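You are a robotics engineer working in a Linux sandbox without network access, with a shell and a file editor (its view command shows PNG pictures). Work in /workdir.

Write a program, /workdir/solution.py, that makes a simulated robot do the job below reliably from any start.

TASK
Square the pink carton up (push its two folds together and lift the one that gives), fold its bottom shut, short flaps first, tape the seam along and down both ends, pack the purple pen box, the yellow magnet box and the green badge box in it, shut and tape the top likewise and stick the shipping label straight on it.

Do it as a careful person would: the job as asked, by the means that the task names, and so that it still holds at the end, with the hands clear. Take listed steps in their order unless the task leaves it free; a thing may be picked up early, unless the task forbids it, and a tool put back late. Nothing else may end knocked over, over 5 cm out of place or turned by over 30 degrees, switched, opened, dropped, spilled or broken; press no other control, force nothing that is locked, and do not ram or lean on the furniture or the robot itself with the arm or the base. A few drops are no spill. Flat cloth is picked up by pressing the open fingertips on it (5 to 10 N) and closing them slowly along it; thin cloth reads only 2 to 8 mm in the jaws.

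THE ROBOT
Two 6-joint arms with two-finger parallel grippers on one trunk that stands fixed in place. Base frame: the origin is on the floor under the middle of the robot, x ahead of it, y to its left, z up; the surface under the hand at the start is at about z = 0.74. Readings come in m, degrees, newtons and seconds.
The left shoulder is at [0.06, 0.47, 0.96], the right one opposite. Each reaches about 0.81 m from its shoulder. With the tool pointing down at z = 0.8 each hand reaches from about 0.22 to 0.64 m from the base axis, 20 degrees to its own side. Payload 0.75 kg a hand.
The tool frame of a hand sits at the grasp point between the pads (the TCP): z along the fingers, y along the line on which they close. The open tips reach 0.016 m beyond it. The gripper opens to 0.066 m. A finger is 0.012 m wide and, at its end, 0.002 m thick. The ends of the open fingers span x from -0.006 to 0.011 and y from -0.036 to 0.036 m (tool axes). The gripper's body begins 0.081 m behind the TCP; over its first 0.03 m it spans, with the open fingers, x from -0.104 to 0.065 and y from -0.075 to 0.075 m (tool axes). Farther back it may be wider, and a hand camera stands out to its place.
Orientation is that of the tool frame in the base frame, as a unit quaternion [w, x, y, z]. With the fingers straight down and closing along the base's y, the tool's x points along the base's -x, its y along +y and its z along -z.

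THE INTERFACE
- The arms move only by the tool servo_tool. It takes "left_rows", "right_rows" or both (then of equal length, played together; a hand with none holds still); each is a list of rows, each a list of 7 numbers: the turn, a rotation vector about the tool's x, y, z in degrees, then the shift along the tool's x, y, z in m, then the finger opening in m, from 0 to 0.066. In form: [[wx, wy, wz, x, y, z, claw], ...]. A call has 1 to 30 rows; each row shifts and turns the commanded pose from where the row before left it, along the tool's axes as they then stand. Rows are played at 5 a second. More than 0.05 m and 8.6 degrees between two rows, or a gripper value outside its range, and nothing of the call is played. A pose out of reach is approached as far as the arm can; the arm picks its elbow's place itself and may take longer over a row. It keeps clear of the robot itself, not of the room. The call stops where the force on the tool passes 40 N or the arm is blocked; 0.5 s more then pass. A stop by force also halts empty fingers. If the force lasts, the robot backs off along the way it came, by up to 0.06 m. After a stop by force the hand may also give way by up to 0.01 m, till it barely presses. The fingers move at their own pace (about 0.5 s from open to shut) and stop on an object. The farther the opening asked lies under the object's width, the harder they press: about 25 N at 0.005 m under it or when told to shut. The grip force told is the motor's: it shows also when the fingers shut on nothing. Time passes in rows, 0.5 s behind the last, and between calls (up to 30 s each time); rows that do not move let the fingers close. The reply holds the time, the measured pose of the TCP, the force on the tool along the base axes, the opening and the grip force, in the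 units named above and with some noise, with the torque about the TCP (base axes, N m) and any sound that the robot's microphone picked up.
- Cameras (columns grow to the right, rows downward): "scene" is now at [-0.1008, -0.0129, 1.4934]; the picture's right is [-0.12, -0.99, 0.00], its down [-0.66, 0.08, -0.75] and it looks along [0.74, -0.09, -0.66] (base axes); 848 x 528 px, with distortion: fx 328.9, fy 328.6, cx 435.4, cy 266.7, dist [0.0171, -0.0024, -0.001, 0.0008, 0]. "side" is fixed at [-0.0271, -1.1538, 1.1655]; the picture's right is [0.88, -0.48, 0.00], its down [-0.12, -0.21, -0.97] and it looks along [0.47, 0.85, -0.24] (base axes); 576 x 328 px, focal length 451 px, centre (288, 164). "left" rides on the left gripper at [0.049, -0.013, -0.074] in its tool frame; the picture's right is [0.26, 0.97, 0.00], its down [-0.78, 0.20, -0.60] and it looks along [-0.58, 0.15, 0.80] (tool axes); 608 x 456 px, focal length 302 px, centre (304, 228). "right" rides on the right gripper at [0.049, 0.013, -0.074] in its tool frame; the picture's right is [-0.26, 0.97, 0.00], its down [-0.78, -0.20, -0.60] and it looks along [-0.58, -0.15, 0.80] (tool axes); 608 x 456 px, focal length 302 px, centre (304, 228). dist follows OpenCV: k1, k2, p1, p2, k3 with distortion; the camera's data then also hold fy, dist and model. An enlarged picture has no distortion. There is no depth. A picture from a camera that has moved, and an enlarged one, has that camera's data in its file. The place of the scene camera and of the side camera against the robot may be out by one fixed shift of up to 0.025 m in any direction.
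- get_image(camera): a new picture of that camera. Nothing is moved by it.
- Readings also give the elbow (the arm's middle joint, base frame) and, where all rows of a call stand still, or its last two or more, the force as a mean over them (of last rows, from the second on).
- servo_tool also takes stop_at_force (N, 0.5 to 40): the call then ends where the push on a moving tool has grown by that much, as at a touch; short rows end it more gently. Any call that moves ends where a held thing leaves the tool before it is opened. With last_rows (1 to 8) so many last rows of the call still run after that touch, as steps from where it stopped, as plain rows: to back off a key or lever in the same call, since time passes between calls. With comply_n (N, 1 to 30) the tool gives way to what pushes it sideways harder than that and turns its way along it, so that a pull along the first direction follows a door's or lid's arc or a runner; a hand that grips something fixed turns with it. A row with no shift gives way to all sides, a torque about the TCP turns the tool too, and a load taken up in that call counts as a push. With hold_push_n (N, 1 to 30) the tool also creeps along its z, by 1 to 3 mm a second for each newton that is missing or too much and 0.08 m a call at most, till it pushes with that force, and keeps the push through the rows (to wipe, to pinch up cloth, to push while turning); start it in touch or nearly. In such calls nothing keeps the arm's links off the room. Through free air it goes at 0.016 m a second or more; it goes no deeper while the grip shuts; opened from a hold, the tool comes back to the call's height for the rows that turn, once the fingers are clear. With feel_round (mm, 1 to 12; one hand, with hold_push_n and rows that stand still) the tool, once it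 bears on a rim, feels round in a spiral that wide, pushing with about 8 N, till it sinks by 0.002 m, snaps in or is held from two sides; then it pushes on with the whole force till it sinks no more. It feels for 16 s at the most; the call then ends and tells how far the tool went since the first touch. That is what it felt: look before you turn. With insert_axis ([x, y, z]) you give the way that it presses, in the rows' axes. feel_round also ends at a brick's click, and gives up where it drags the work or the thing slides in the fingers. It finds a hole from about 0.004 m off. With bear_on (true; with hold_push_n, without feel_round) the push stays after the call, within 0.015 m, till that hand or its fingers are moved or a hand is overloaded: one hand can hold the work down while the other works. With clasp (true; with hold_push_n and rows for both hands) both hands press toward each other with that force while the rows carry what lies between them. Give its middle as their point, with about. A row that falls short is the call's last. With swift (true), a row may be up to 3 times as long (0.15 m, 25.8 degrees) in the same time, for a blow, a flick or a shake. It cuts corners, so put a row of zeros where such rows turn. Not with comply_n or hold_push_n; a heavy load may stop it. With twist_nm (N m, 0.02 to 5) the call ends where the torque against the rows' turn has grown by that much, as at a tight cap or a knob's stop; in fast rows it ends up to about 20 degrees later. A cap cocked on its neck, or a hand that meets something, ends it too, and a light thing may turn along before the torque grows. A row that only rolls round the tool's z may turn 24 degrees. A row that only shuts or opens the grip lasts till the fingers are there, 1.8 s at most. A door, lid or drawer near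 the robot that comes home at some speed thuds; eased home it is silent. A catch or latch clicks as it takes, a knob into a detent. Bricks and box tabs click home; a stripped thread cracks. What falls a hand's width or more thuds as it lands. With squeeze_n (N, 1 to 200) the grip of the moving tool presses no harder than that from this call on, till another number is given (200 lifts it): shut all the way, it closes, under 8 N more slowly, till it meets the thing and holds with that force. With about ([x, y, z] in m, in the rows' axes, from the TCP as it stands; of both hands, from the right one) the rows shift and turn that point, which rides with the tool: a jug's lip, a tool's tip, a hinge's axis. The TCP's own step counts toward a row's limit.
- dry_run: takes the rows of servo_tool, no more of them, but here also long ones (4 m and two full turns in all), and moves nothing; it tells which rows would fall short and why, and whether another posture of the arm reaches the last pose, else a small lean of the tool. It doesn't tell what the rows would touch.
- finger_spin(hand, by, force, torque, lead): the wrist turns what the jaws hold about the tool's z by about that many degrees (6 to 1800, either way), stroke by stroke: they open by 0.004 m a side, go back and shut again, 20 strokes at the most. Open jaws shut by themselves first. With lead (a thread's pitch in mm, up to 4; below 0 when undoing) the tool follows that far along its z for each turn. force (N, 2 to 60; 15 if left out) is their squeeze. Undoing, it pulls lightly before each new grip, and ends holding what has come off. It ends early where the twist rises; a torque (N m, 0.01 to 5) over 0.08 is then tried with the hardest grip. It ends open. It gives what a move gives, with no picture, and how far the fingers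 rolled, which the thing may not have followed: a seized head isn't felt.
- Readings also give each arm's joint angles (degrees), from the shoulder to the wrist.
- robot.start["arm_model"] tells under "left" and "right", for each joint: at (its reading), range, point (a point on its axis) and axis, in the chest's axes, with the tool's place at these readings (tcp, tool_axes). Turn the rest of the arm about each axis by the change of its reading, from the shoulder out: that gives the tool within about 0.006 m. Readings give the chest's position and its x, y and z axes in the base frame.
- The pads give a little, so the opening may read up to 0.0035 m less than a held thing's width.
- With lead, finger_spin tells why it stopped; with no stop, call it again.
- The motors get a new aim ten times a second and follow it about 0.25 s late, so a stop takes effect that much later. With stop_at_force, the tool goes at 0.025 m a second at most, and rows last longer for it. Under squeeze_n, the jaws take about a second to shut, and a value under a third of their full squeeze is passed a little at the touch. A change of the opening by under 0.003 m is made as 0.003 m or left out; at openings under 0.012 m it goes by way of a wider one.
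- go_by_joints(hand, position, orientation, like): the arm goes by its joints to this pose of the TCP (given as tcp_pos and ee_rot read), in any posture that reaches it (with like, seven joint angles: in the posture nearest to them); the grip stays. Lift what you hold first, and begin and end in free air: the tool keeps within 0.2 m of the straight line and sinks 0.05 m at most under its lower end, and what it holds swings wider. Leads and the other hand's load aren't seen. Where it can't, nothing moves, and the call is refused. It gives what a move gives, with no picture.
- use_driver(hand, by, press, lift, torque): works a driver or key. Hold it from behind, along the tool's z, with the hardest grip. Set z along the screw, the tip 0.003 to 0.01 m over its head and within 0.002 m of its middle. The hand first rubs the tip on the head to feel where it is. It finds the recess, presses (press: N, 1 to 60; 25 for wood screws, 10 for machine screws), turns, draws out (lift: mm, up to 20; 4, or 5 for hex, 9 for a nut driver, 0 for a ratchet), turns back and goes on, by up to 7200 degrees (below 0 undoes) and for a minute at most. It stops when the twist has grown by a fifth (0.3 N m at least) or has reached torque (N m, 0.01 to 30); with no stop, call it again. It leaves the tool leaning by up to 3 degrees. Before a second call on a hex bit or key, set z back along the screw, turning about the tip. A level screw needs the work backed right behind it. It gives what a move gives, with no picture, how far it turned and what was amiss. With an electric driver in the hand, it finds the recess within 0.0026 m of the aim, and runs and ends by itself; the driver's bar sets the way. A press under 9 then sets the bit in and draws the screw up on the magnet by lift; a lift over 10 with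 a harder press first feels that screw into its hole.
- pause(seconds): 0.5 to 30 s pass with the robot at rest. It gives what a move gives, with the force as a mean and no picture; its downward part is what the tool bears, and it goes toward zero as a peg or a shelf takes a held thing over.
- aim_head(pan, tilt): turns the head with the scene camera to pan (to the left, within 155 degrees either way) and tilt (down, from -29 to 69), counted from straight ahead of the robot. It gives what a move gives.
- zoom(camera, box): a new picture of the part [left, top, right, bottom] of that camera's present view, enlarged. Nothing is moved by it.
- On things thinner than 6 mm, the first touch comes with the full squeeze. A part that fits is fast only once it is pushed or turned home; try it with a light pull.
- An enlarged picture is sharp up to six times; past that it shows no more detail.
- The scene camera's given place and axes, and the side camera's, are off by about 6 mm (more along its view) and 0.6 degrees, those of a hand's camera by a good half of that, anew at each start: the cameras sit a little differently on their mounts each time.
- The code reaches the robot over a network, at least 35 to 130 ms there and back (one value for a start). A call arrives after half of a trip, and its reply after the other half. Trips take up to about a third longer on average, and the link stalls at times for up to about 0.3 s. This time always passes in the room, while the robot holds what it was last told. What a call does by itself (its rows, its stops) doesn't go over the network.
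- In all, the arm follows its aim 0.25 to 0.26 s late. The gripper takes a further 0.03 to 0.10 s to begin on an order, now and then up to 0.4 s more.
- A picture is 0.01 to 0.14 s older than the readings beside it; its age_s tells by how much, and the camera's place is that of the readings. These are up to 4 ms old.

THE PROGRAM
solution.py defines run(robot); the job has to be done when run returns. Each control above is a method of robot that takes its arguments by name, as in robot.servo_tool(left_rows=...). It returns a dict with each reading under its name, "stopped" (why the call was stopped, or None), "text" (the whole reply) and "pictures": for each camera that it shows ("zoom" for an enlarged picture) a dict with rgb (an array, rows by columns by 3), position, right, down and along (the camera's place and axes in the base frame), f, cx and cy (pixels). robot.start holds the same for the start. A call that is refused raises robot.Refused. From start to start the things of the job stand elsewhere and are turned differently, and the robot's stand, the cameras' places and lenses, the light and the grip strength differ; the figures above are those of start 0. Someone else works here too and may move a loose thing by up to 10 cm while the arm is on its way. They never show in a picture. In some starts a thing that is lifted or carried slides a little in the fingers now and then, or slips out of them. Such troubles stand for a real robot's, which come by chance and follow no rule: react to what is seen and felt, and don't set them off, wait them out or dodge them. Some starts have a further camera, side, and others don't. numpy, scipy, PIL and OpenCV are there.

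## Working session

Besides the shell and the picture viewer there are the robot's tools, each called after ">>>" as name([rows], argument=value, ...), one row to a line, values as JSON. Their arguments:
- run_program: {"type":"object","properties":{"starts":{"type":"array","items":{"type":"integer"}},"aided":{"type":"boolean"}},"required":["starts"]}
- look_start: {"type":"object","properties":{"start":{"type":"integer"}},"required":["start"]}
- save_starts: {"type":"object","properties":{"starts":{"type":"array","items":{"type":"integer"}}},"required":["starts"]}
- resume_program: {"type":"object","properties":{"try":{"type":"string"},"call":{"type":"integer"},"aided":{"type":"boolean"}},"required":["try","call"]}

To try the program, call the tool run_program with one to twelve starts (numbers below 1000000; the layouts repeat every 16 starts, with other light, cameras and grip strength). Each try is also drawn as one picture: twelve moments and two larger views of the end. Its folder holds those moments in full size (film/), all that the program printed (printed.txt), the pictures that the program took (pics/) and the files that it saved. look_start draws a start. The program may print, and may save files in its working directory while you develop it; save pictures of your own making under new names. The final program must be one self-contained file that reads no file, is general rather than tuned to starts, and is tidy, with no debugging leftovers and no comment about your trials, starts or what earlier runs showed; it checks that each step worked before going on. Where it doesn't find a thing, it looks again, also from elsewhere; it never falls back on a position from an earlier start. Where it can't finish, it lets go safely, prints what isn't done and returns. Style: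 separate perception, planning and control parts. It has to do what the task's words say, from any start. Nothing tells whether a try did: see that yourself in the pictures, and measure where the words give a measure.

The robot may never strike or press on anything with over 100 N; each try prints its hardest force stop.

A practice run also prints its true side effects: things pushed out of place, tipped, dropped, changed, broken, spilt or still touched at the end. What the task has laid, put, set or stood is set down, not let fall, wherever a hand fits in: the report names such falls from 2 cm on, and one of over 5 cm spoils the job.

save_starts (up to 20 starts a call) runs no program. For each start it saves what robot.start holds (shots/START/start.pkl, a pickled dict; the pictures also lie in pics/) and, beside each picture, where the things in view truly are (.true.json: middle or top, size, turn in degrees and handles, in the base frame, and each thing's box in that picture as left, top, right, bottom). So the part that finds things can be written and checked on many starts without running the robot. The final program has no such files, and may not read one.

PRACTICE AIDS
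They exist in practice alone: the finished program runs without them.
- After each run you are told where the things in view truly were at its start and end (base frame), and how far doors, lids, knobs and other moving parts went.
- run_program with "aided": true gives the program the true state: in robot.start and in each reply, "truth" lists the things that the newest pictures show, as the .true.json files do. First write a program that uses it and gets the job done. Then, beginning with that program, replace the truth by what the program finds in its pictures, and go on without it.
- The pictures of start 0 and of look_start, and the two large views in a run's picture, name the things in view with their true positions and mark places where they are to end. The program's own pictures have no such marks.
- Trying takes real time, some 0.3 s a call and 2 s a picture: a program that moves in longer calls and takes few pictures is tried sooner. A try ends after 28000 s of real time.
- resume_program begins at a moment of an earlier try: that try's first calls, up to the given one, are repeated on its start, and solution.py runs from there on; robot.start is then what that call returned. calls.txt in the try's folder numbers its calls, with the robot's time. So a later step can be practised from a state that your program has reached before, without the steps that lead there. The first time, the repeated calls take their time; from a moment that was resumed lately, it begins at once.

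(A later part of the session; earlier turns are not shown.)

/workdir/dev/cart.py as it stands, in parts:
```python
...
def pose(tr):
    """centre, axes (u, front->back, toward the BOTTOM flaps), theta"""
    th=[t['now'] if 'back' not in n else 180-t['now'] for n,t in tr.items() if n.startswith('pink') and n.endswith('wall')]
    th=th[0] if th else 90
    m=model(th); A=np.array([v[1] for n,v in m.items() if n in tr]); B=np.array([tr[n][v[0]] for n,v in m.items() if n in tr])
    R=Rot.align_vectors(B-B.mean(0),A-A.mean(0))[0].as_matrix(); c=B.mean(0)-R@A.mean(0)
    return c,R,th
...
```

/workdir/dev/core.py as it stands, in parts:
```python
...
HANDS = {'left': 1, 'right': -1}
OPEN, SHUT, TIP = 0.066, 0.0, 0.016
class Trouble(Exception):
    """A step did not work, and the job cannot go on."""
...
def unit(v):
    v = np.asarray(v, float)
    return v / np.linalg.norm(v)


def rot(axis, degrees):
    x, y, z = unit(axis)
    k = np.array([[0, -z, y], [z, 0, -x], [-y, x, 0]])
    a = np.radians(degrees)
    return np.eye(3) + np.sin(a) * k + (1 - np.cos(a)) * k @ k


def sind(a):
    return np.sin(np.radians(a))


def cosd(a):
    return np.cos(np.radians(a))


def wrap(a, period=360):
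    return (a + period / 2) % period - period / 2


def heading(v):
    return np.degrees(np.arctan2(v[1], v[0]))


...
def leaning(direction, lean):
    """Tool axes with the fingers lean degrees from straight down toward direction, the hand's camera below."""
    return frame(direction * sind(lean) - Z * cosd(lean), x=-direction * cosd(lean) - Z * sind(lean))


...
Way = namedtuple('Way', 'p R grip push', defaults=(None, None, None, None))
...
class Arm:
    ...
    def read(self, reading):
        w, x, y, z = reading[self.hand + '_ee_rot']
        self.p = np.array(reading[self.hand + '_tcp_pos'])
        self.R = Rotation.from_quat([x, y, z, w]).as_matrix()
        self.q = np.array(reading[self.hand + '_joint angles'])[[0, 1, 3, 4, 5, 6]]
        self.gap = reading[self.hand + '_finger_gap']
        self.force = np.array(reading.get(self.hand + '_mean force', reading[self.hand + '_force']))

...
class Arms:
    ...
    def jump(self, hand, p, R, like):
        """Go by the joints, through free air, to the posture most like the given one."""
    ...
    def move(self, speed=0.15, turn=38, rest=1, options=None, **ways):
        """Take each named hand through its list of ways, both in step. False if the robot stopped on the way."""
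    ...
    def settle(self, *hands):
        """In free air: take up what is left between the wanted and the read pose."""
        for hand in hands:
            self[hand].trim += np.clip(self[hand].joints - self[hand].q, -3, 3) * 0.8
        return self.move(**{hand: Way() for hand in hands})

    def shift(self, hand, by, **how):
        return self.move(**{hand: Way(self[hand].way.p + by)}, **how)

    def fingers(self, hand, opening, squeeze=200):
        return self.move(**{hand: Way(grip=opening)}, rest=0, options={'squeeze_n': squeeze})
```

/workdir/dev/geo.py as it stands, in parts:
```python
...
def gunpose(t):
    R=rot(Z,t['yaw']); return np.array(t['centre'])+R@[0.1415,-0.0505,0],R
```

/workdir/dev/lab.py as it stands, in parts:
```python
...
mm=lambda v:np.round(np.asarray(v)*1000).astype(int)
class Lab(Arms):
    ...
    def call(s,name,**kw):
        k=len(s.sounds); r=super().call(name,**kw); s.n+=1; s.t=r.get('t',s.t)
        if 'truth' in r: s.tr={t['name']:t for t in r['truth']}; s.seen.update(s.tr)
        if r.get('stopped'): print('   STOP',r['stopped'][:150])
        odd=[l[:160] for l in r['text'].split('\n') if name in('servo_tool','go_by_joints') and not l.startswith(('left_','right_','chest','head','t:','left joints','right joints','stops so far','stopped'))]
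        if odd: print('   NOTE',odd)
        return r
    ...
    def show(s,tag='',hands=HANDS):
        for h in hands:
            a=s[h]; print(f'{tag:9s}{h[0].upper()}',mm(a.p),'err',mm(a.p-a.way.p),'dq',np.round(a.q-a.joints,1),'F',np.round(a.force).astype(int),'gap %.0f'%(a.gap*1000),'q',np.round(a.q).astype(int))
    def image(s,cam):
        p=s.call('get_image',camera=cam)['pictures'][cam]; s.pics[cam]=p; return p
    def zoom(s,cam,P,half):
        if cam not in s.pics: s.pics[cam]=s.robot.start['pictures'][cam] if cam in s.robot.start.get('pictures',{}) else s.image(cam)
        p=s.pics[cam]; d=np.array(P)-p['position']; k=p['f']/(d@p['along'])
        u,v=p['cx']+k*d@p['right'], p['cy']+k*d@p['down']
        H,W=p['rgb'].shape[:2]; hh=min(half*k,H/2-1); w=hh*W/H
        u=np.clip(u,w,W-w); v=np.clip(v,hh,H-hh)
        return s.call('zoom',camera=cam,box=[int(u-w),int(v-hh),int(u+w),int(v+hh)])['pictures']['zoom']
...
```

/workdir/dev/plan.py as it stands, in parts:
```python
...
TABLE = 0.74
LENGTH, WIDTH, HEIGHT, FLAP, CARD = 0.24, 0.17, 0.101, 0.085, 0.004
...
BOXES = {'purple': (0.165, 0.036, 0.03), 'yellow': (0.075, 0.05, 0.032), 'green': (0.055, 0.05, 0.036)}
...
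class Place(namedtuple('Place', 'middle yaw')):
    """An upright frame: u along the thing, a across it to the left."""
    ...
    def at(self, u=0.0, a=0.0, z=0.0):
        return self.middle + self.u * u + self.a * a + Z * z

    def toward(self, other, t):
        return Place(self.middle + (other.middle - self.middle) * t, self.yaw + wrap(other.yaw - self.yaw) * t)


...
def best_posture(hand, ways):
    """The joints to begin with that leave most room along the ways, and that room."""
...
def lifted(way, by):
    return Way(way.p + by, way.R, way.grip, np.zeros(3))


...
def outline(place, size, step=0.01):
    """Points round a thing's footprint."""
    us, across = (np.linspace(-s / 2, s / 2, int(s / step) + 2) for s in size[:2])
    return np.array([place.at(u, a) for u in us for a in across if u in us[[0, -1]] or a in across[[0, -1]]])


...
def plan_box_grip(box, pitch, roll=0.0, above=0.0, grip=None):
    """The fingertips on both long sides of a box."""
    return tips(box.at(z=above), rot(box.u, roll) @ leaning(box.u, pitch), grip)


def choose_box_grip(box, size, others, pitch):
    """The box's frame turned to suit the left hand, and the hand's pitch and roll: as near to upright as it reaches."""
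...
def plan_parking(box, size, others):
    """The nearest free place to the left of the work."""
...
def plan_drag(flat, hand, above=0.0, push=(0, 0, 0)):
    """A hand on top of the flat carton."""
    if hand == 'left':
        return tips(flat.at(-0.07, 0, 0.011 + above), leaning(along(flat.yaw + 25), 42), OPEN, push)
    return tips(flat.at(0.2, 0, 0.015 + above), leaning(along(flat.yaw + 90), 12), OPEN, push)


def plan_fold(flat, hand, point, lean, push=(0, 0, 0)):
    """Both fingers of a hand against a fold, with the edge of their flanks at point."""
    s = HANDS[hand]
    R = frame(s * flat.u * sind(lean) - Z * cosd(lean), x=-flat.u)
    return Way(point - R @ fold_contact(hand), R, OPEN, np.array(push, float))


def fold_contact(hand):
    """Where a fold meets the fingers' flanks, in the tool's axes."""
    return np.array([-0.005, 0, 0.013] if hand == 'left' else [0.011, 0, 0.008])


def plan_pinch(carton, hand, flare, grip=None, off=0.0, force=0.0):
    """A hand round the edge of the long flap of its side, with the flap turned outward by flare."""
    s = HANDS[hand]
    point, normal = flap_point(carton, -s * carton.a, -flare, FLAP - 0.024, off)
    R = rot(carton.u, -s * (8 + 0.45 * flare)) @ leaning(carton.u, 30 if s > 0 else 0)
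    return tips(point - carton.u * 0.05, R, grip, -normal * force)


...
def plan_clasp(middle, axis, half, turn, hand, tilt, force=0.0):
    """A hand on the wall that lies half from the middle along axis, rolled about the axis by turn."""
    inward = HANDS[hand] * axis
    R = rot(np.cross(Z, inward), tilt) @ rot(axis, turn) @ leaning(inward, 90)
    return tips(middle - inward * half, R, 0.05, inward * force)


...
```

```bash
cd /workdir; cat > dev/job.py <<'E'
from plan import *

# ----------------------------------------------------------------- the job

HOME = {hand: Way(np.array([0.33, 0.47 * s, 1.09]), leaning(X, 12), OPEN, np.zeros(3)) for hand, s in HANDS.items()}


def require(condition, trouble):
    if not condition:
        raise Trouble(trouble)


class Job:
    def __init__(self, arms, eyes):
        self.arms, self.eyes = arms, eyes

    # ---- moves that every step uses

    def enter(self, **ways):
        """Bring hands through free air to the first of their ways, in the posture that suits them all."""
        for hand, w in ways.items():
            posture, room = best_posture(hand, w)
            print('   room', hand, round(room))
            require(posture is not None, f'the {hand} arm does not reach its work')
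            require(self.arms.jump(hand, w[0].p, w[0].R, posture), f'the {hand} arm was stopped on its way')
        self.arms.move(**{hand: w[0] for hand, w in ways.items()})
        self.arms.settle(*ways)

    def home(self, *hands):
        for hand in hands:
            arm = self.arms[hand]
            arm.contact, arm.load = Z * TIP, []
            self.arms.jump(hand, HOME[hand].p, HOME[hand].R, [0, 0, 90, 0, 70, 0])

    def bear(self, *hands, rounds=3, most=0.012):
        """Shift the hands' ways along their push to where they meet the work, so that the push is as planned."""
        for _ in range(rounds):
            arms = [self.arms[hand] for hand in hands]
            past = np.mean([(arm.tip - arm.way.p - arm.way.R @ arm.contact) @ unit(arm.way.push) for arm in arms])
            print('   bear', hands, round(past * 1000))
            if abs(past) < 0.002:
                break
            step = np.clip(past, -most, most)
            self.arms.move(**{arm.hand: Way(arm.way.p + unit(arm.way.push) * step) for arm in arms}, speed=0.05)

    def ease(self, *hands):
        return self.arms.move(**{hand: Way(push=np.zeros(3)) for hand in hands})

    # ---- the steps

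    def survey(self):
        self.home(*HANDS)
        self.eyes.calibrate()
        self.front = max(0.40, self.eyes.table_edge() + 0.095)
        self.boxes = {name: self.eyes.box(name) for name in BOXES}
        self.label = self.eyes.label()
        self.gun = self.eyes.gun()

    def obstacles(self, but):
        feeder = Place(self.label.at(0.012), self.label.yaw), (0.145, 0.12)
        return [(box, BOXES[name]) for name, box in self.boxes.items() if name != but] + [feeder]

    def pick(self, name, pitch):
        """Take a box in the left hand; gives the box's frame, and the pitch and roll of the hand on it."""
        for attempt in range(5):
            box, lean, roll = choose_box_grip(self.boxes[name], BOXES[name], self.obstacles(name), pitch)
            self.enter(left=[plan_box_grip(box, lean, roll, above, OPEN) for above in (0.09, 0)])
            seen = self.boxes[name] = self.eyes.box_under_hand(name, box)
            if np.linalg.norm(seen.middle - box.middle) > 0.025 or abs(wrap(seen.yaw - box.yaw, 90)) > 12:
                continue
            box = Place(seen.middle, box.yaw + wrap(seen.yaw - box.yaw, 90))
            self.arms.move(left=plan_box_grip(box, lean, roll, 0.045))
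            self.arms.settle('left')
            if self.arms.move(left=plan_box_grip(box, lean, roll, -0.002), speed=0.07):
                self.arms.fingers('left', SHUT, 12)
                print('   gap', self.arms['left'].gap)
                if self.arms['left'].gap > BOXES[name][1] - 0.008:
                    return box, lean, roll
            self.arms.fingers('left', OPEN)
            self.arms.shift('left', Z * 0.09)
        raise Trouble(f'the {name} box could not be picked up')

    def clear_table(self):
        for name in sorted(BOXES, key=lambda name: -self.boxes[name].middle[1]):
            if outline(self.boxes[name], BOXES[name])[:, 1].min() > 0.21:
                continue
            box, lean, roll = self.pick(name, 0)
            spot = plan_parking(box, BOXES[name], self.obstacles(name))
            self.arms.move(left=[plan_box_grip(box, lean, roll, 0.055), plan_box_grip(spot, lean, roll, 0.055),
                                 plan_box_grip(spot, lean, roll, 0.012)], turn=60)
            self.arms.move(left=plan_box_grip(spot, lean, roll, -0.003), speed=0.04)
            self.arms.fingers('left', OPEN)
            self.arms.shift('left', Z * 0.09)
            self.boxes[name] = spot
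        self.home('left')

    def place_flat(self):
        goal = Place(np.array([self.front, -0.11, TABLE]), -90)
        for attempt in range(4):
            self.flat = flat = self.eyes.flat_carton()
            print('   flat', flat)
            if np.linalg.norm(flat.middle - goal.middle) < 0.015 and abs(flat.yaw - goal.yaw) < 4:
                return
            path = [flat.toward(goal, t) for t in np.linspace(0, 1, 5)]
            self.enter(**{hand: [plan_drag(flat, hand, 0.09), plan_drag(flat, hand), plan_drag(goal, hand)] for hand in HANDS})
            self.arms.move(**{hand: [plan_drag(flat, hand, 0.015), plan_drag(flat, hand, 0, -Z * 9)] for hand in HANDS})
            self.arms.move(**{hand: [plan_drag(at, hand, 0, -Z * 9) for at in path] for hand in HANDS}, speed=0.06, turn=15)
            self.arms.move(**{hand: [plan_drag(goal, hand, 0.003), plan_drag(goal, hand, 0.09)] for hand in HANDS})
            self.home(*HANDS)
        raise Trouble('the flat carton could not be drawn into place')

    def square(self):
        arms, flat = self.arms, self.flat
        u, span = flat.u, LENGTH + WIDTH + CARD
        for hand in HANDS:
            arms[hand].contact = fold_contact(hand)
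        fold = flat.at(-LENGTH / 2 - CARD / 2, 0, 0.004)
        far = fold + u * span + Z * 0.005
        self.enter(left=[plan_fold(flat, 'left', fold - u * 0.02 + Z * z, lean) for z, lean in ((0.09, 20), (0, 10), (0, 47))],
                   right=[plan_fold(flat, 'right', far + u * 0.02 + Z * z, 10) for z in (0.09, 0)])
        arms.move(left=plan_fold(flat, 'left', fold - u * 0.018 + Z * 0.015, 10), right=plan_fold(flat, 'right', far + u * 0.018 + Z * 0.015, 10))
        arms.settle(*HANDS)
        arms.move(left=plan_fold(flat, 'left', fold - u * 0.018, 10, -Z * 5), right=plan_fold(flat, 'right', far + u * 0.018, 10, -Z * 4), speed=0.05)
        arms.show('down')
        arms.move(left=plan_fold(flat, 'left', fold, 10, u * 8 - Z * 4), right=plan_fold(flat, 'right', far, 10, -u * 8 - Z * 2), speed=0.04)
        arms.show('in')

        def press(tilt, force, more):
            way = u * cosd(tilt) + Z * sind(tilt)
            arms.move(left=plan_fold(flat, 'left', fold, 23.6 + tilt + more, way * force - Z * 4),
                      right=plan_fold(flat, 'right', fold + rot(flat.a, -tilt) @ (far - fold), 17.4 - tilt + more, -way * force),
                      speed=0.06, turn=15)
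            arms.show('%d %d %d' % (tilt, force, more))
            return np.linalg.norm(arms['right'].tip - arms['left'].tip)

        shut = press(10, 8, -12)
        print('   span', shut)
        for force, more in ((12, -8), (13, -4), (13, 0), (13, 4), (13, 8), (15, 4), (15, 0), (15, -4)):
            now = press(12, force, more)
            print('   span', now)
            if now < shut - 0.012:
                break
        self.eyes.peek('pop')
        self.fold = fold
E
cat > dev/run.py <<'E'
from lab import *
import job, plan
from plan import *
class TrueEyes:
    """Takes the pictures, answers from the truth, and keeps both for work on the vision."""
    def __init__(s,b): s.b=b; s.k=0
    def keep(s,tag,pic,**more):
        pickle.dump(dict(tag=tag,pic=pic,truth=s.b.tr,arms={h:(s.b[h].p,s.b[h].R,s.b[h].q,s.b[h].gap) for h in HANDS},**more),open(f'v{s.b.n:03d}_{tag}.pkl','wb'))
    def view(s,tag,P,half,cam='scene'):
        p=s.b.zoom(cam,np.array(P),half); s.keep(tag,p); return p
    def calibrate(s):
        s.b.call('aim_head',pan=0,tilt=50); s.keep('all',s.b.image('scene'))
    def table_edge(s): return 0.28
    def thing(s,word): return [t for n,t in s.b.seen.items() if word in n][0]
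    def box(s,name):
        t=s.thing(name); return Place(np.array(t['centre']),t['yaw'])
    def box_under_hand(s,name,guess):
        s.keep('hand_'+name,s.b.image('left')); return s.box(name)
    def label(s):
        t=s.thing('label'); return Place(np.array(t['centre']),t['yaw']+90)
    def gun(s):
        try: P,R=geo.gunpose(s.thing('gun')); return Place(P,heading(R[:,0]))
        except IndexError: return Place(geo.GUN_P,10)
    def flat_carton(s):
        s.view('flat',[0.45,-0.19,0.74],0.24); c,R,th=cart.pose(s.b.tr); u=unit(R[:,0]*[1,1,0])
        return Place((c-u*0.085)*[1,1,0]+Z*TABLE,heading(u))
    def peek(s,tag,c=(0.42,-0.13,0.86),half=0.25,cam='scene'):
        s.view(tag,c,half,cam)
        try:
            c,R,th=cart.pose(s.b.tr)
            print(tag,'C',mm(c),'hd %.0f'%heading(R[:,0]),'e',np.round(R[:,2],2),'th %.0f'%th,' '.join(''.join(w[0] for w in n.split()[2:4])+':%.0f'%t['now'] for n,t in sorted(s.b.tr.items()) if n.endswith('flap') and abs(t['now'])>2))
            return c,R,th
        except Exception as e: print(tag,'no pose',e)
def go(robot,stages,state=None,Eyes=TrueEyes):
    b=Lab(robot,state); j=job.Job(b,Eyes(b))
    j.__dict__.update(b.mem.get('job',{})); j.eyes.__dict__.update(b.mem.get('eyes',{})); b.pics.update(b.mem.get('pics',{})); b.seen={**b.mem.get('seen',{}),**b.seen}
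    def mark(name):
        b.mem.update(job={k:v for k,v in j.__dict__.items() if k not in('arms','eyes','mark')},eyes={k:v for k,v in j.eyes.__dict__.items() if k not in ('b','arms')},pics=b.pics,seen=b.seen); b.mark(name)
    j.mark=mark
    for i,st in enumerate(stages):
        name=st if isinstance(st,str) else st.__name__
        try: getattr(j,st)() if isinstance(st,str) else st(j)
        except Trouble as e: print('TROUBLE',name,e); j.eyes.peek('trouble'); return
        mark(name)
E
cat > dev/go.sh <<'E'
#!/bin/bash
# usage: go.sh "stage stage" [RUN/mark]   -> writes solution.py
cd /workdir; st=$(for s in $1; do echo -n "'$s',"; done)
S=None; [ -n "$2" ] && S="'$(ls /workdir/runs/${2%/*}_*/${2#*/}.pkl | head -1)'"
cat > solution.py <<F
import sys; sys.path.insert(0,'/workdir/dev')
from run import *
def run(robot): go(robot,[$st],$S${3:+,$3})
F
E
chmod +x dev/go.sh; dev/go.sh "survey clear_table place_flat square"; cat solution.py
```

```text
import sys; sys.path.insert(0,'/workdir/dev')
from run import *
def run(robot): go(robot,['survey','clear_table','place_flat','square',],None)
```

>>> run_program(starts=[15], aided=true)

```text
start 15: the program ran to its end; ended at 96 s after 65 calls; force stops 1, the hardest at 46 N; side effects: none; picture: runs/051_start15/film.png
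truly, at the start (base frame, m): pink carton middle [0.47, -0.105, 0.742], turned -90.0 degrees; purple pen box middle [0.453, 0.189, 0.755], turned 16.0 degrees; pink carton inside top [0.425, -0.105, 0.828], turned -90.0 degrees; yellow magnet box middle [0.379, 0.06, 0.756], turned 91.0 degrees; green badge box middle [0.477, 0.059, 0.758], turned 7.0 degrees; shipping label middle [0.6, 0.12, 0.815], turned -90.0 degrees; pink carton back bottom flap middle [0.376, -0.275, 0.752], turned to 0.0 degrees (shut 90.0, open 0.0); pink carton front bottom flap middle [0.376, -0.105, 0.742], turned to 0.0 degrees (shut 90.0, open 0.0); pink carton left bottom flap middle [0.38, -0.07, 0.749], turned to 0.0 degrees (shut 90.0, open 0.0); pink carton back wall middle [0.47, -0.275, 0.752], turned to 178.0 degrees (shut 90.0, open 0.0); pink carton right bottom flap middle [0.38, -0.31, 0.745], turned to -0.0 degrees (shut 90.0, open 0.0); pink carton left wall middle [0.47, -0.07, 0.749], turned to 2.0 degrees (shut 90.0, open 0.0); pink carton right wall middle [0.47, -0.31, 0.745], turned to 2.0 degrees (shut 90.0, open 0.0); pink carton back top flap middle [0.564, -0.275, 0.752], turned to 0.0 degrees (shut 90.0, open 0.0); pink carton front top flap middle [0.564, -0.105, 0.742], turned to 0.0 degrees (shut 90.0, open 0.0); pink carton left top flap middle [0.56, -0.07, 0.749], turned to 0.0 degrees (shut 90.0, open 0.0)
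truly, at the end (base frame, m): pink carton middle [0.411, -0.116, 0.742], turned -88.0 degrees; purple pen box middle [0.463, 0.272, 0.755], turned -14.0 degrees; pink carton inside top [0.366, -0.117, 0.828], turned -88.0 degrees; yellow magnet box middle [0.462, 0.373, 0.756], turned 167.0 degrees; green badge box middle [0.382, 0.427, 0.758], turned -13.0 degrees; shipping label middle [0.6, 0.12, 0.815], turned -90.0 degrees; pink carton left wall middle [0.41, -0.081, 0.749], turned to 2.0 degrees (shut 90.0, open 0.0); pink carton left bottom flap middle [0.32, -0.084, 0.749], turned to -0.5 degrees (shut 90.0, open 0.0); pink carton right wall middle [0.417, -0.321, 0.745], turned to 2.0 degrees (shut 90.0, open 0.0); pink carton back wall middle [0.416, -0.286, 0.752], turned to 178.0 degrees (shut 90.0, open 0.0); pink carton front bottom flap middle [0.317, -0.119, 0.742], turned to 0.3 degrees (shut 90.0, open 0.0); pink carton left top flap middle [0.499, -0.078, 0.748], turned to 0.3 degrees (shut 90.0, open 0.0); pink carton right bottom flap middle [0.327, -0.324, 0.745], turned to 0.1 degrees (shut 90.0, open 0.0); pink carton back bottom flap middle [0.322, -0.289, 0.752], turned to 0.0 degrees (shut 90.0, open 0.0); pink carton back top flap middle [0.51, -0.283, 0.752], turned to -0.0 degrees (shut 90.0, open 0.0); pink carton front top flap middle [0.504, -0.113, 0.742], turned to 0.1 degrees (shut 90.0, open 0.0)
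truly, parts that move: pink carton back bottom flap turns from 90 (shut) to 0 (open) degrees: 0 at the start, 0 to 0.7 on the way, 0 at the end; pink carton front bottom flap turns from 90 (shut) to 0 (open) degrees: 0 at the start, 0 to 0.4 on the way, 0.3 at the end; pink carton left bottom flap turns from 90 (shut) to 0 (open) degrees: 0 at the start, -0.7 to 0 on the way, -0.5 at the end; pink carton back wall turns from 90 (shut) to 0 (open) degrees: 178 at the start, 178 to 178 on the way, 178 at the end; pink carton right bottom flap turns from 90 (shut) to 0 (open) degrees: -0 at the start, -0.8 to 0.1 on the way, 0.1 at the end; pink carton left wall turns from 90 (shut) to 0 (open) degrees: 2 at the start, 2 to 2 on the way, 2 at the end; pink carton right wall turns from 90 (shut) to 0 (open) degrees: 2 at the start, 2 to 2 on the way, 2 at the end; pink carton back top flap turns from 90 (shut) to 0 (open) degrees: 0 at the start, 0 to 0 on the way, -0 at the end
MARK survey call 4 t 4.6
   room left 29
   gap 0.0358
   room left 23
   gap 0.0499
   room left 13
   gap 0.0497
MARK clear_table call 41 t 59.2
   flat Place(middle=array([ 0.47 , -0.105,  0.74 ]), yaw=np.float64(-90.03139058095567))
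   room left 4
   room right 20
   flat Place(middle=array([ 0.414, -0.107,  0.74 ]), yaw=np.float64(-90.26970177468105))
MARK place_flat call 52 t 76.6
   room left 19
   room right 31
down     L [418  41 756] err [3 0 0] dq [-0.   0.1 -0.1 -0.5 -0.5  0.6] F [-2  3 11] gap 65 q [ 48  51  69   8  52 -46]
down     R [ 408 -429  755] err [-5  0  0] dq [-0.1 -0.3  0.4 -0.1  0.7 -0.3] F [-3 -2 10] gap 66 q [  1  26 120  18  35  76]
in       L [416  26 756] err [1 3 0] dq [-0.3 -0.3  0.4 -0.1  0.1  0.2] F [-5 21 11] gap 65 q [ 49  54  64   8  56 -45]
in       R [ 408 -404  755] err [-5  7  0] dq [ 1.  -0.2  0.3  0.3  0.5 -0.4] F [ -4 -11   6] gap 66 q [  5  26 120  18  35  79]
10 8 -12 L [414  28 756] err [-1  3  1] dq [ 0.  -0.5  0.7 -0.9  0.  -0.1] F [-2 18 11] gap 65 q [ 46  49  76  22  42 -59]
10 8 -12 R [ 410 -399  827] err [-3  3 -2] dq [ 0.8  0.3  0.1 -0.3  0.3 -0.7] F [ -1 -13   0] gap 66 q [ 14  17 116  -6  49 107]
   span 0.41385431072418255
12 12 -8 L [413  30 755] err [-2  4  2] dq [ 0.  -0.6  0.2 -1.9  1.  -0.1] F [-7 31 17] gap 64 q [ 45  48  80  32  38 -70]
12 12 -8 R [ 410 -394  843] err [-3  5 -1] dq [ 1.1  0.3 -0.2 -0.5  0.6 -0.7] F [ -1 -20   1] gap 66 q [ 14  15 116  -4  51 104]
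   span 0.4127661934797782
   STOP stopped in row 3 (left hand): the force on the tool passed its limit at 46 N (the readings are from after the stop); the commanded pose is now the mea
12 13 -4 L [412  30 756] err [0 0 0] dq [0. 0. 0. 0. 0. 0.] F [-2  1  5] gap 66 q [ 44  47  83  40  36 -79]
12 13 -4 R [ 411 -395  844] err [0 0 0] dq [0. 0. 0. 0. 0. 0.] F [-2  0 -1] gap 66 q [ 12  14 116   0  50 100]
   span 0.41305034080218533
12 13 0  L [380 -14 767] err [-35 -41  15] dq [ 5.3 -0.7 -1.2  1.4 -0.2  0.4] F [ 2 -1  0] gap 66 q [ 48  47  84  54  33 -89]
12 13 0  R [ 411 -359  846] err [-2 41  5] dq [ 5.3 -0.  -0.9  3.3 -0.3 -0.1] F [1 1 0] gap 66 q [ 14  14 116  10  48  94]
   span 0.3324944606746152
pop C [ 413 -201  747] hd -88 e [-1.   -0.03 -0.  ] th 2 
MARK square call 65 t 95.4
```

```bash
cd /workdir; python3 - <<'E'
s=open('dev/job.py').read()
s=s.replace("way * force - Z * 4),","way * force - Z * 1.5),")
s=s.replace("fold - u * 0.018, 10, -Z * 5), right=plan_fold(flat, 'right', far + u * 0.018, 10, -Z * 4)","fold - u * 0.018, 10, -Z * 2), right=plan_fold(flat, 'right', far + u * 0.018, 10, -Z * 1)")
s=s.replace("10, u * 8 - Z * 4), right=plan_fold(flat, 'right', far, 10, -u * 8 - Z * 2)","10, u * 6 - Z * 1.5), right=plan_fold(flat, 'right', far, 10, -u * 6)")
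s=s.replace("press(10, 8, -12)","press(10, 6, -12)")
s=s.replace("((12, -8), (13, -4), (13, 0), (13, 4), (13, 8), (15, 4), (15, 0), (15, -4))","((8, -8), (8, -4), (8, -2), (8, 0), (8, 2), (8, 4), (8, 8), (10, 8), (10, 4), (10, 2), (10, 0), (10,-2), (10, -4))")
open('dev/job.py','w').write(s)
E
dev/go.sh square 051/place_flat
```

```text
(no output)
```

>>> resume_program(try="051_start15", call=52, aided=true)

```text
start 15: the program ran to its end; ended at 96 s after 15 calls; force stops 0; side effects: order carton is still touched; order carton right is still touched; order carton left is still touched; picture: runs/052_start15/film.png
truly, at the start (base frame, m): pink carton middle [0.47, -0.105, 0.742], turned -90.0 degrees; purple pen box middle [0.453, 0.189, 0.755], turned 16.0 degrees; pink carton inside top [0.425, -0.105, 0.828], turned -90.0 degrees; yellow magnet box middle [0.379, 0.06, 0.756], turned 91.0 degrees; green badge box middle [0.477, 0.059, 0.758], turned 7.0 degrees; shipping label middle [0.6, 0.12, 0.815], turned -90.0 degrees; pink carton back bottom flap middle [0.376, -0.275, 0.752], turned to 0.0 degrees (shut 90.0, open 0.0); pink carton front bottom flap middle [0.376, -0.105, 0.742], turned to 0.0 degrees (shut 90.0, open 0.0); pink carton left bottom flap middle [0.38, -0.07, 0.749], turned to 0.0 degrees (shut 90.0, open 0.0); pink carton back wall middle [0.47, -0.275, 0.752], turned to 178.0 degrees (shut 90.0, open 0.0); pink carton right bottom flap middle [0.38, -0.31, 0.745], turned to -0.0 degrees (shut 90.0, open 0.0); pink carton left wall middle [0.47, -0.07, 0.749], turned to 2.0 degrees (shut 90.0, open 0.0); pink carton right wall middle [0.47, -0.31, 0.745], turned to 2.0 degrees (shut 90.0, open 0.0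); pink carton back top flap middle [0.564, -0.275, 0.752], turned to 0.0 degrees (shut 90.0, open 0.0); pink carton front top flap middle [0.564, -0.105, 0.742], turned to 0.0 degrees (shut 90.0, open 0.0); pink carton left top flap middle [0.56, -0.07, 0.749], turned to 0.0 degrees (shut 90.0, open 0.0)
truly, at the end (base frame, m): pink carton middle [0.419, -0.112, 0.745], turned -90.0 degrees; purple pen box middle [0.463, 0.272, 0.755], turned -14.0 degrees; pink carton inside top [0.375, -0.115, 0.832], turned -90.0 degrees; yellow magnet box middle [0.462, 0.373, 0.756], turned 167.0 degrees; green badge box middle [0.382, 0.427, 0.758], turned -13.0 degrees; shipping label middle [0.6, 0.12, 0.815], turned -90.0 degrees; pink carton left wall middle [0.419, -0.062, 0.798], turned to 34.8 degrees (shut 90.0, open 0.0); pink carton right wall middle [0.42, -0.305, 0.789], turned to 34.8 degrees (shut 90.0, open 0.0); pink carton left bottom flap middle [0.329, -0.063, 0.798], turned to 0.0 degrees (shut 90.0, open 0.0); pink carton right bottom flap middle [0.33, -0.305, 0.789], turned to -0.0 degrees (shut 90.0, open 0.0); pink carton left top flap middle [0.509, -0.062, 0.798], turned to 0.0 degrees (shut 90.0, open 0.0); pink carton back wall middle [0.42, -0.254, 0.842], turned to 145.2 degrees (shut 90.0, open 0.0); pink carton right top flap middle [0.51, -0.304, 0.789], turned to -0.0 degrees (shut 90.0, open 0.0); pink carton front bottom flap middle [0.326, -0.113, 0.745], turned to 0.0 degrees (shut 90.0, open 0.0); pink carton back bottom flap middle [0.326, -0.255, 0.842], turned to 0.0 degrees (shut 90.0, open 0.0); pink carton back top flap middle [0.514, -0.254, 0.842], turned to 0.0 degrees (shut 90.0, open 0.0)
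truly, parts that move: pink carton back bottom flap turns from 90 (shut) to 0 (open) degrees: 0 at the start, 0 to 0 on the way, 0 at the end; pink carton front bottom flap turns from 90 (shut) to 0 (open) degrees: 0 at the start, 0 to 0 on the way, 0 at the end; pink carton left bottom flap turns from 90 (shut) to 0 (open) degrees: 0 at the start, 0 to 0 on the way, 0 at the end; pink carton back wall turns from 90 (shut) to 0 (open) degrees: 178 at the start, 145.2 to 178 on the way, 145.2 at the end; pink carton right bottom flap turns from 90 (shut) to 0 (open) degrees: -0 at the start, -0 to -0 on the way, -0 at the end; pink carton left wall turns from 90 (shut) to 0 (open) degrees: 2 at the start, 2 to 34.8 on the way, 34.8 at the end; pink carton right wall turns from 90 (shut) to 0 (open) degrees: 2 at the start, 2 to 34.8 on the way, 34.8 at the end; pink carton back top flap turns from 90 (shut) to 0 (open) degrees: 0 at the start, 0 to 0 on the way, 0 at the end
   room left 19
   room right 31
down     L [416  40 756] err [1 0 0] dq [ 0.1  0.1 -0.2 -0.5 -0.2  0.7] F [-2  4  4] gap 66 q [ 48  51  69   8  53 -46]
down     R [ 411 -429  756] err [-2  0  1] dq [ 0.  -0.3  0.3 -0.  -0.  -0.2] F [ 0 -2 10] gap 66 q [  1  26 120  18  34  76]
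in       L [403  16 756] err [-12  -7   0] dq [ 1.3 -0.1  0.1 -0.   0.5 -0.1] F [-7 18  7] gap 65 q [ 51  54  63   8  56 -45]
in       R [ 411 -412  756] err [-2 -2  1] dq [-0.1 -0.4  0.4 -0.4 -0.  -0.5] F [ -3 -14   3] gap 66 q [  4  26 120  18  34  79]
10 6 -12 L [403  19 756] err [-12  -6   2] dq [ 1.4 -0.3  0.3 -0.7  0.5 -0.1] F [-5 13  9] gap 64 q [ 48  49  75  22  42 -59]
10 6 -12 R [ 412 -408  828] err [-1 -6 -1] dq [-0.4  0.   0.4 -1.1 -0.2 -0.5] F [  0 -14   0] gap 66 q [ 13  16 117  -7  49 107]
   span 0.41378165543961637
12 8 -8  L [402  20 756] err [-13  -6   2] dq [ 1.3 -0.6  0.3 -0.9  0.8 -0.4] F [-9 21 13] gap 64 q [ 46  48  80  33  38 -71]
12 8 -8  R [ 412 -403  842] err [-1 -4 -1] dq [ 0.1  0.1  0.2 -1.5  0.1 -0.9] F [  0 -18   1] gap 66 q [ 13  14 116  -5  51 104]
   span 0.41193848294265717
12 8 -4  L [404  21 756] err [-11  -5   3] dq [ 1.2 -0.6  0.3 -0.8  0.7 -0.7] F [-9 23 13] gap 64 q [ 45  47  83  42  35 -80]
12 8 -4  R [ 414 -403  843] err [ 1 -3  0] dq [ 0.1  0.  -0.1 -1.3  0.  -1.1] F [  2 -18   2] gap 66 q [ 11  14 116   0  49  98]
   span 0.4112549878238815
12 8 -2  L [404  21 756] err [-11  -6   4] dq [ 1.2 -0.7  0.2 -1.4  0.8 -0. ] F [-8 22 12] gap 64 q [ 44  47  84  46  34 -84]
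12 8 -2  R [ 413 -403  842] err [ 0 -3  0] dq [ 0.2 -0.2  0.1 -1.5 -0.1 -0.6] F [  3 -17   3] gap 66 q [ 10  14 117   3  49  96]
   span 0.4111377313379011
12 8 0   L [403  22 756] err [-12  -5   4] dq [ 1.2 -0.8  0.6 -0.8  0.5 -0.8] F [-9 22 13] gap 64 q [ 44  47  86  52  33 -90]
12 8 0   R [ 413 -402  842] err [ 0 -2  0] dq [ 0.4 -0.1  0.1 -1.7 -0.2 -0.2] F [  3 -16   2] gap 66 q [  9  14 117   5  48  94]
   span 0.4104669222717324
12 8 2   L [407  20 757] err [-8 -8  6] dq [ 1.3 -0.8  0.5  0.1 -0.5 -0.2] F [-1  8  1] gap 66 q [ 43  47  86  58  32 -95]
12 8 2   R [ 412 -389  843] err [-1 12  2] dq [ 1.7 -0.2 -0.2  0.4 -0.1  0.1] F [ 1 -6  2] gap 66 q [  9  14 117  10  48  91]
   span 0.39417012979752813
pop C [ 420 -183  793] hd -90 e [-1. -0.  0.] th 35 
MARK square call 67 t 95.5
```

```bash
cd /workdir; python3 - <<'E'
s=open('dev/job.py').read()
a=s.index("            arms.show('%d %d %d'")
s=s[:a]+'''            print('   press', tilt, force, more, np.round(arms['left'].force), np.round(arms['right'].force))
            return np.linalg.norm(arms['right'].tip - arms['left'].tip)

        shut = press(10, 6, -12)
        sweeps = [(force, more * sign) for force, sign in ((8, 1), (9.5, -1), (11, 1)) for more in (-9, -6, -3, 0, 3, 6, 9)]
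        require(any(press(12, force, more) < shut - 0.011 for force, more in sweeps), 'the carton does not open')

        for angle in (45, 60, 75, 92):
            share = min(1, (angle - 25) / 45)
            corner = fold + u * 0.06 * share
            top = corner + u * (LENGTH + CARD) + (u * cosd(angle) + Z * sind(angle)) * WIDTH * (1 - 0.13 * angle / 90)
            arms.move(left=plan_fold(flat, 'left', corner, 36 + 11 * share, u * 4 - Z * 1.5),
                      right=plan_fold(flat, 'right', top, 10, -u * 3.5), speed=0.08, rest=0)
        arms.show('square')
        self.eyes.peek('square')
        self.corner = corner

    def overbend(self):
        arms, flat = self.arms, self.flat
        u, right = flat.u, self.arms['right']
        right.contact = np.array([0.019, 0, -0.015])
        corner = right.tip
        hinge = corner * [1, 1, 0] + Z * (TABLE + CARD / 2)
        radius = corner[2] - hinge[2]
        print('   radius', radius)

        def bend(angle, lean, push):
            R = plan_fold(flat, 'right', corner, lean).R
            return Way(hinge + (u * cosd(angle) + Z * sind(angle)) * radius - R @ right.contact, R, OPEN, push)

        arms.move(right=[bend(90, -25, -u * 3), bend(90, -25, -u * 3 - Z * 5)], turn=25)
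        arms.show('rolled')
        left = arms['left'].way
        arms.move(left=[lifted(left, -u * 0.03), lifted(left, -u * 0.12 + Z * 0.2)])
        for angle in (105, 120, 138):
            arms.move(right=bend(angle, -25, -u * 3 - Z * 5), speed=0.06)
            arms.show(str(angle), ['right'])
        self.eyes.peek('over')
        arms.call('pause', seconds=4)
        arms.move(right=[lifted(bend(angle, -25, 0), (u + Z) * off) for angle, off in ((130, 0.01), (115, 0.02), (100, 0.03), (85, 0.05))], speed=0.1)
        self.home(*HANDS)
        self.eyes.peek('free')

    def clasp(self, middle, axis, half, turn, tilt, force=0.0):
        return {hand: plan_clasp(middle, axis, half, turn, hand, tilt, force) for hand in HANDS}

    def stand_up(self):
        arms, tube = self.arms, self.eyes.lying_tube()
        half, middle = (LENGTH + CARD * 2) / 2, tube.at(z=0.008)
        high = Place(np.array([self.front, -0.1, 0.95]), -88)
        stand = Place(np.array([self.front, -0.085, ON_FLAPS]), -70)
        steps = [self.clasp(*step) for step in (
            (middle + Z * 0.13, tube.u, half + 0.05, 0, 15), (middle, tube.u, half + 0.025, 0, 15), (middle, tube.u, half, 0, 15, 5),
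            (middle + Z * 0.04, tube.u, half, 0, 10, 5), (high.middle, high.u, half, 0, 0, 5), (high.middle, high.u, half, -90, 0, 5),
            (stand.at(z=0.02), stand.u, half, -90, 0, 5), (stand.middle, stand.u, half, -90, 0, 5),
            (stand.middle, stand.u, half + 0.035, -90, 0), (stand.at(z=0.16), stand.u, half + 0.06, -90, 20))]

        def ways(first, last):
            return {hand: [step[hand] for step in steps[first:last + 1]] for hand in HANDS}

        self.enter(**ways(0, 9))
        arms.move(**ways(1, 1))
        arms.settle(*HANDS)
        arms.move(**ways(2, 2), speed=0.04)
        self.bear(*HANDS)
        arms.show('clasp'); self.eyes.peek('clasp')
        arms.move(**ways(3, 6), speed=0.08, turn=30)
        arms.show('rolled'); self.eyes.peek('rolled')
        arms.move(**ways(7, 7), speed=0.03)
        arms.show('down'); self.eyes.peek('down')
        arms.move(**ways(8, 9), speed=0.1)
        self.home(*HANDS)
        self.carton = stand

    def carry(self, goal, flare):
        """Pinch both long flaps, draw the carton to goal and, if asked, bend the flaps outward."""
        arms = self.arms
        carton, flaps = self.eyes.open_carton(self.carton)
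        now = {hand: float(np.clip(-flaps[hand], -10, 35)) for hand in HANDS}
        path = [carton.toward(goal, t) for t in np.linspace(0, 1, 5)]
        self.enter(**{hand: [lifted(plan_pinch(carton, hand, now[hand], OPEN), Z * 0.06), plan_pinch(carton, hand, now[hand]),
                             plan_pinch(goal, hand, 48)] for hand in HANDS})
        arms.move(**{hand: plan_pinch(carton, hand, now[hand]) for hand in HANDS}, speed=0.08)
        arms.move(**{hand: Way(grip=SHUT) for hand in HANDS}, rest=5, options={'squeeze_n': 12})
        arms.show('pinch'); self.eyes.peek('pinch')
        arms.move(**{hand: [lifted(plan_pinch(at, hand, now[hand]), Z * 0.004) for at in path] + [plan_pinch(goal, hand, now[hand])]
                     for hand in HANDS}, speed=0.08, turn=25)
        arms.show('moved'); self.eyes.peek('moved')
        arms.move(**{hand: Way(grip=0.02) for hand in HANDS}, options={'squeeze_n': 200})
        if flare:
            arms.move(**{hand: [plan_pinch(goal, hand, angle, 0.02, 0.008, angle / 14) for angle in (25, 50)] for hand in HANDS},
                      speed=0.06, rest=8)
            arms.show('flare'); self.eyes.peek('flare')
        arms.move(**{hand: [plan_pinch(goal, hand, 24, 0.05), lifted(plan_pinch(goal, hand, 24), Z * 0.06)] for hand in HANDS}, speed=0.08)
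        self.home(*HANDS)
        self.carton = goal

    def to_work(self):
        self.carry(Place(np.array([self.front, -0.115, ON_FLAPS]), -25), True)
        self.eyes.peek('work')
'''
open('dev/job.py','w').write(s)
s=open('dev/run.py').read()
s=s.replace("    def peek(","""    def lying_tube(s):
        c,R,th=s.peek('tube'); return Place(c,heading(R[:,0]))
    def flaps(s,R):
        e=R[:,2]; side='bottom' if e[2]>0 else 'top'; out={}
        return side
    def open_carton(s,guess):
        c,R,th=s.peek('carton',guess.middle+Z*0.03,0.2); yaw=guess.yaw+wrap(heading(R[:,0])-guess.yaw,180)+(th-90)/2*0
        P=Place(c*[1,1,0]+Z*guess.middle[2],yaw); side='bottom' if R[2,2]>0 else 'top'; F={}
        for n,t in s.b.tr.items():
            if n.endswith(side+' flap'):
                d=np.array(t['pivot'])-c
                F[('left' if d@P.a>0 else 'right') if abs(d@P.a)>abs(d@P.u) else 'far' if d@P.u>0 else 'near']=t['now']
        return P,F
    def peek(""")
open('dev/run.py','w').write(s)
E
dev/go.sh "square overbend stand_up to_work" 051/place_flat
```

```text
(no output)
```

>>> resume_program(try="051_start15", call=52, aided=true)

```text
start 15: the program crashed; ended at 159 s after 52 calls; force stops 1, the hardest at 42 N; side effects: none; picture: runs/053_start15/film.png
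truly, at the start (base frame, m): pink carton middle [0.47, -0.105, 0.742], turned -90.0 degrees; purple pen box middle [0.453, 0.189, 0.755], turned 16.0 degrees; pink carton inside top [0.425, -0.105, 0.828], turned -90.0 degrees; yellow magnet box middle [0.379, 0.06, 0.756], turned 91.0 degrees; green badge box middle [0.477, 0.059, 0.758], turned 7.0 degrees; shipping label middle [0.6, 0.12, 0.815], turned -90.0 degrees; pink carton back bottom flap middle [0.376, -0.275, 0.752], turned to 0.0 degrees (shut 90.0, open 0.0); pink carton front bottom flap middle [0.376, -0.105, 0.742], turned to 0.0 degrees (shut 90.0, open 0.0); pink carton left bottom flap middle [0.38, -0.07, 0.749], turned to 0.0 degrees (shut 90.0, open 0.0); pink carton back wall middle [0.47, -0.275, 0.752], turned to 178.0 degrees (shut 90.0, open 0.0); pink carton right bottom flap middle [0.38, -0.31, 0.745], turned to -0.0 degrees (shut 90.0, open 0.0); pink carton left wall middle [0.47, -0.07, 0.749], turned to 2.0 degrees (shut 90.0, open 0.0); pink carton right wall middle [0.47, -0.31, 0.745], turned to 2.0 degrees (shut 90.0, open 0.0); pink carton back top flap middle [0.564, -0.275, 0.752], turned to 0.0 degrees (shut 90.0, open 0.0); pink carton front top flap middle [0.564, -0.105, 0.742], turned to 0.0 degrees (shut 90.0, open 0.0); pink carton left top flap middle [0.56, -0.07, 0.749], turned to 0.0 degrees (shut 90.0, open 0.0)
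truly, at the end (base frame, m): pink carton middle [0.435, -0.049, 0.742], turned -93.0 degrees; purple pen box middle [0.463, 0.272, 0.755], turned -14.0 degrees; pink carton inside top [0.39, -0.047, 0.828], turned -93.0 degrees; yellow magnet box middle [0.462, 0.373, 0.756], turned 167.0 degrees; green badge box middle [0.382, 0.427, 0.758], turned -13.0 degrees; shipping label middle [0.6, 0.12, 0.815], turned -90.0 degrees; teal tape gun middle [0.494, -0.516, 0.769], turned 10.0 degrees; pink carton right bottom flap middle [0.334, -0.247, 0.764], turned to -0.2 degrees (shut 90.0, open 0.0); pink carton back bottom flap middle [0.332, -0.208, 0.789], turned to 0.8 degrees (shut 90.0, open 0.0); pink carton right wall middle [0.423, -0.252, 0.764], turned to 15.0 degrees (shut 90.0, open 0.0); pink carton back wall middle [0.425, -0.213, 0.79], turned to 165.0 degrees (shut 90.0, open 0.0); pink carton right top flap middle [0.513, -0.257, 0.764], turned to 0.2 degrees (shut 90.0, open 0.0); pink carton back top flap middle [0.519, -0.218, 0.789], turned to 0.1 degrees (shut 90.0, open 0.0)
truly, parts that move: pink carton back bottom flap turns from 90 (shut) to 0 (open) degrees: 0 at the start, 0 to 0.8 on the way, 0.8 at the end; pink carton front bottom flap turns from 90 (shut) to 0 (open) degrees: 0 at the start, 0 to 0.2 on the way, 0.2 at the end; pink carton left bottom flap turns from 90 (shut) to 0 (open) degrees: 0 at the start, 0 to 0.4 on the way, 0.4 at the end; pink carton back wall turns from 90 (shut) to 0 (open) degrees: 178 at the start, 91.1 to 178 on the way, 165 at the end; pink carton right bottom flap turns from 90 (shut) to 0 (open) degrees: -0 at the start, -0.2 to 4 on the way, -0.2 at the end; pink carton left wall turns from 90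 (shut) to 0 (open) degrees: 2 at the start, 2 to 88.9 on the way, 15 at the end; pink carton right wall turns from 90 (shut) to 0 (open) degrees: 2 at the start, 2 to 88.9 on the way, 15 at the end; pink carton back top flap turns from 90 (shut) to 0 (open) degrees: 0 at the start, 0 to 0.1 on the way, 0.1 at the end
10  -2] dq [ 1.6 -0.4  1.   0.9 -1.  -0.1] F [-2 -5  0] gap 66 q [ 49  41  72 -16  86 141]
over C [ 431 -132  778] hd -93 e [-1.    0.05 -0.  ] th 23 
free C [ 431 -132  778] hd -93 e [-1.    0.05 -0.  ] th 23 
MARK overbend call 83 t 124.7
tube C [ 431 -132  778] hd -93 e [-1.    0.05 -0.  ] th 23 
   room left 13
   room right 14
   bear ('left', 'right') 18
   bear ('left', 'right') 17
   bear ('left', 'right') 12
clasp    L [413 -46 793] err [-23 -17   3] dq [ 2.6 -0.2 -0.1  0.2  0.3  0.1] F [-2  3  1] gap 50 q [  41   59   78  107   55 -138]
clasp    R [ 425 -241  788] err [-1 -6 -2] dq [-0.8  0.2  0.5 -0.5  0.  -0.4] F [ -9 -15   4] gap 50 q [   6   46  114   93   73 -160]
clasp C [ 432 -135  757] hd -92 e [-1.    0.04  0.  ] th 9 
rolled   L [347  40 898] err [-5 -7  2] dq [ 0.8  0.1 -0.7 -0.4 -0.2  0.5] F [1 0 1] gap 50 q [ 47  34 124 155  70 -81]
rolled   R [ 432 -196  896] err [-16  20   0] dq [ 3.1  0.1  0.3  0.   0.3 -0.5] F [-3 -1  1] gap 50 q [ 11  47  91  81  98 -49]
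rolled C [ 430 -131  766] hd -93 e [-1.    0.06 -0.  ] th 15 
down     L [347  40 879] err [-6 -7  3] dq [ 1.  -0.  -0.5  0.3  0.1  0. ] F [-1  2  3] gap 50 q [ 48  38 124 156  73 -82]
down     R [ 432 -196  877] err [-16  20   1] dq [ 3.1  0.   0.1 -0.2  0.5 -0.1] F [-3 -1  2] gap 50 q [ 11  50  90  81  98 -51]
down C [ 430 -131  766] hd -93 e [-1.    0.06 -0.  ] th 15 
MARK stand_up call 103 t 158.6
carton C [ 430 -131  766] hd -93 e [-1.    0.06 -0.  ] th 15 
Traceback (most recent call last):
  File "solution.py", line 3, in run
    def run(robot): go(robot,['square','overbend','stand_up','to_work',],'/workdir/runs/051_start15/place_flat.pkl')
                    ~~^^^^^^^^^^^^^^^^^^^^^^^^^^^^^^^^^^^^^^^^^^^^^^^^^^^^^^^^^^^^^^^^^^^^^^^^^^^^^^^^^^^^^^^^^^^^^^
  File "/workdir/dev/run.py", line 55, in go
    try: getattr(j,st)() if isinstance(st,str) else st(j)
         ~~~~~~~~~~~~~^^
  File "/workdir/dev/job.py", line 231, in to_work
    self.carry(Place(np.array([self.front, -0.115, ON_FLAPS]), -25), True)
    ~~~~~~~~~~^^^^^^^^^^^^^^^^^^^^^^^^^^^^^^^^^^^^^^^^^^^^^^^^^^^^^^^^^^^^
  File "/workdir/dev/job.py", line 211, in carry
    now = {hand: float(np.clip(-flaps[hand], -10, 35)) for hand in HANDS}
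                                ~~~~~^^^^^^
KeyError: 'left'
```

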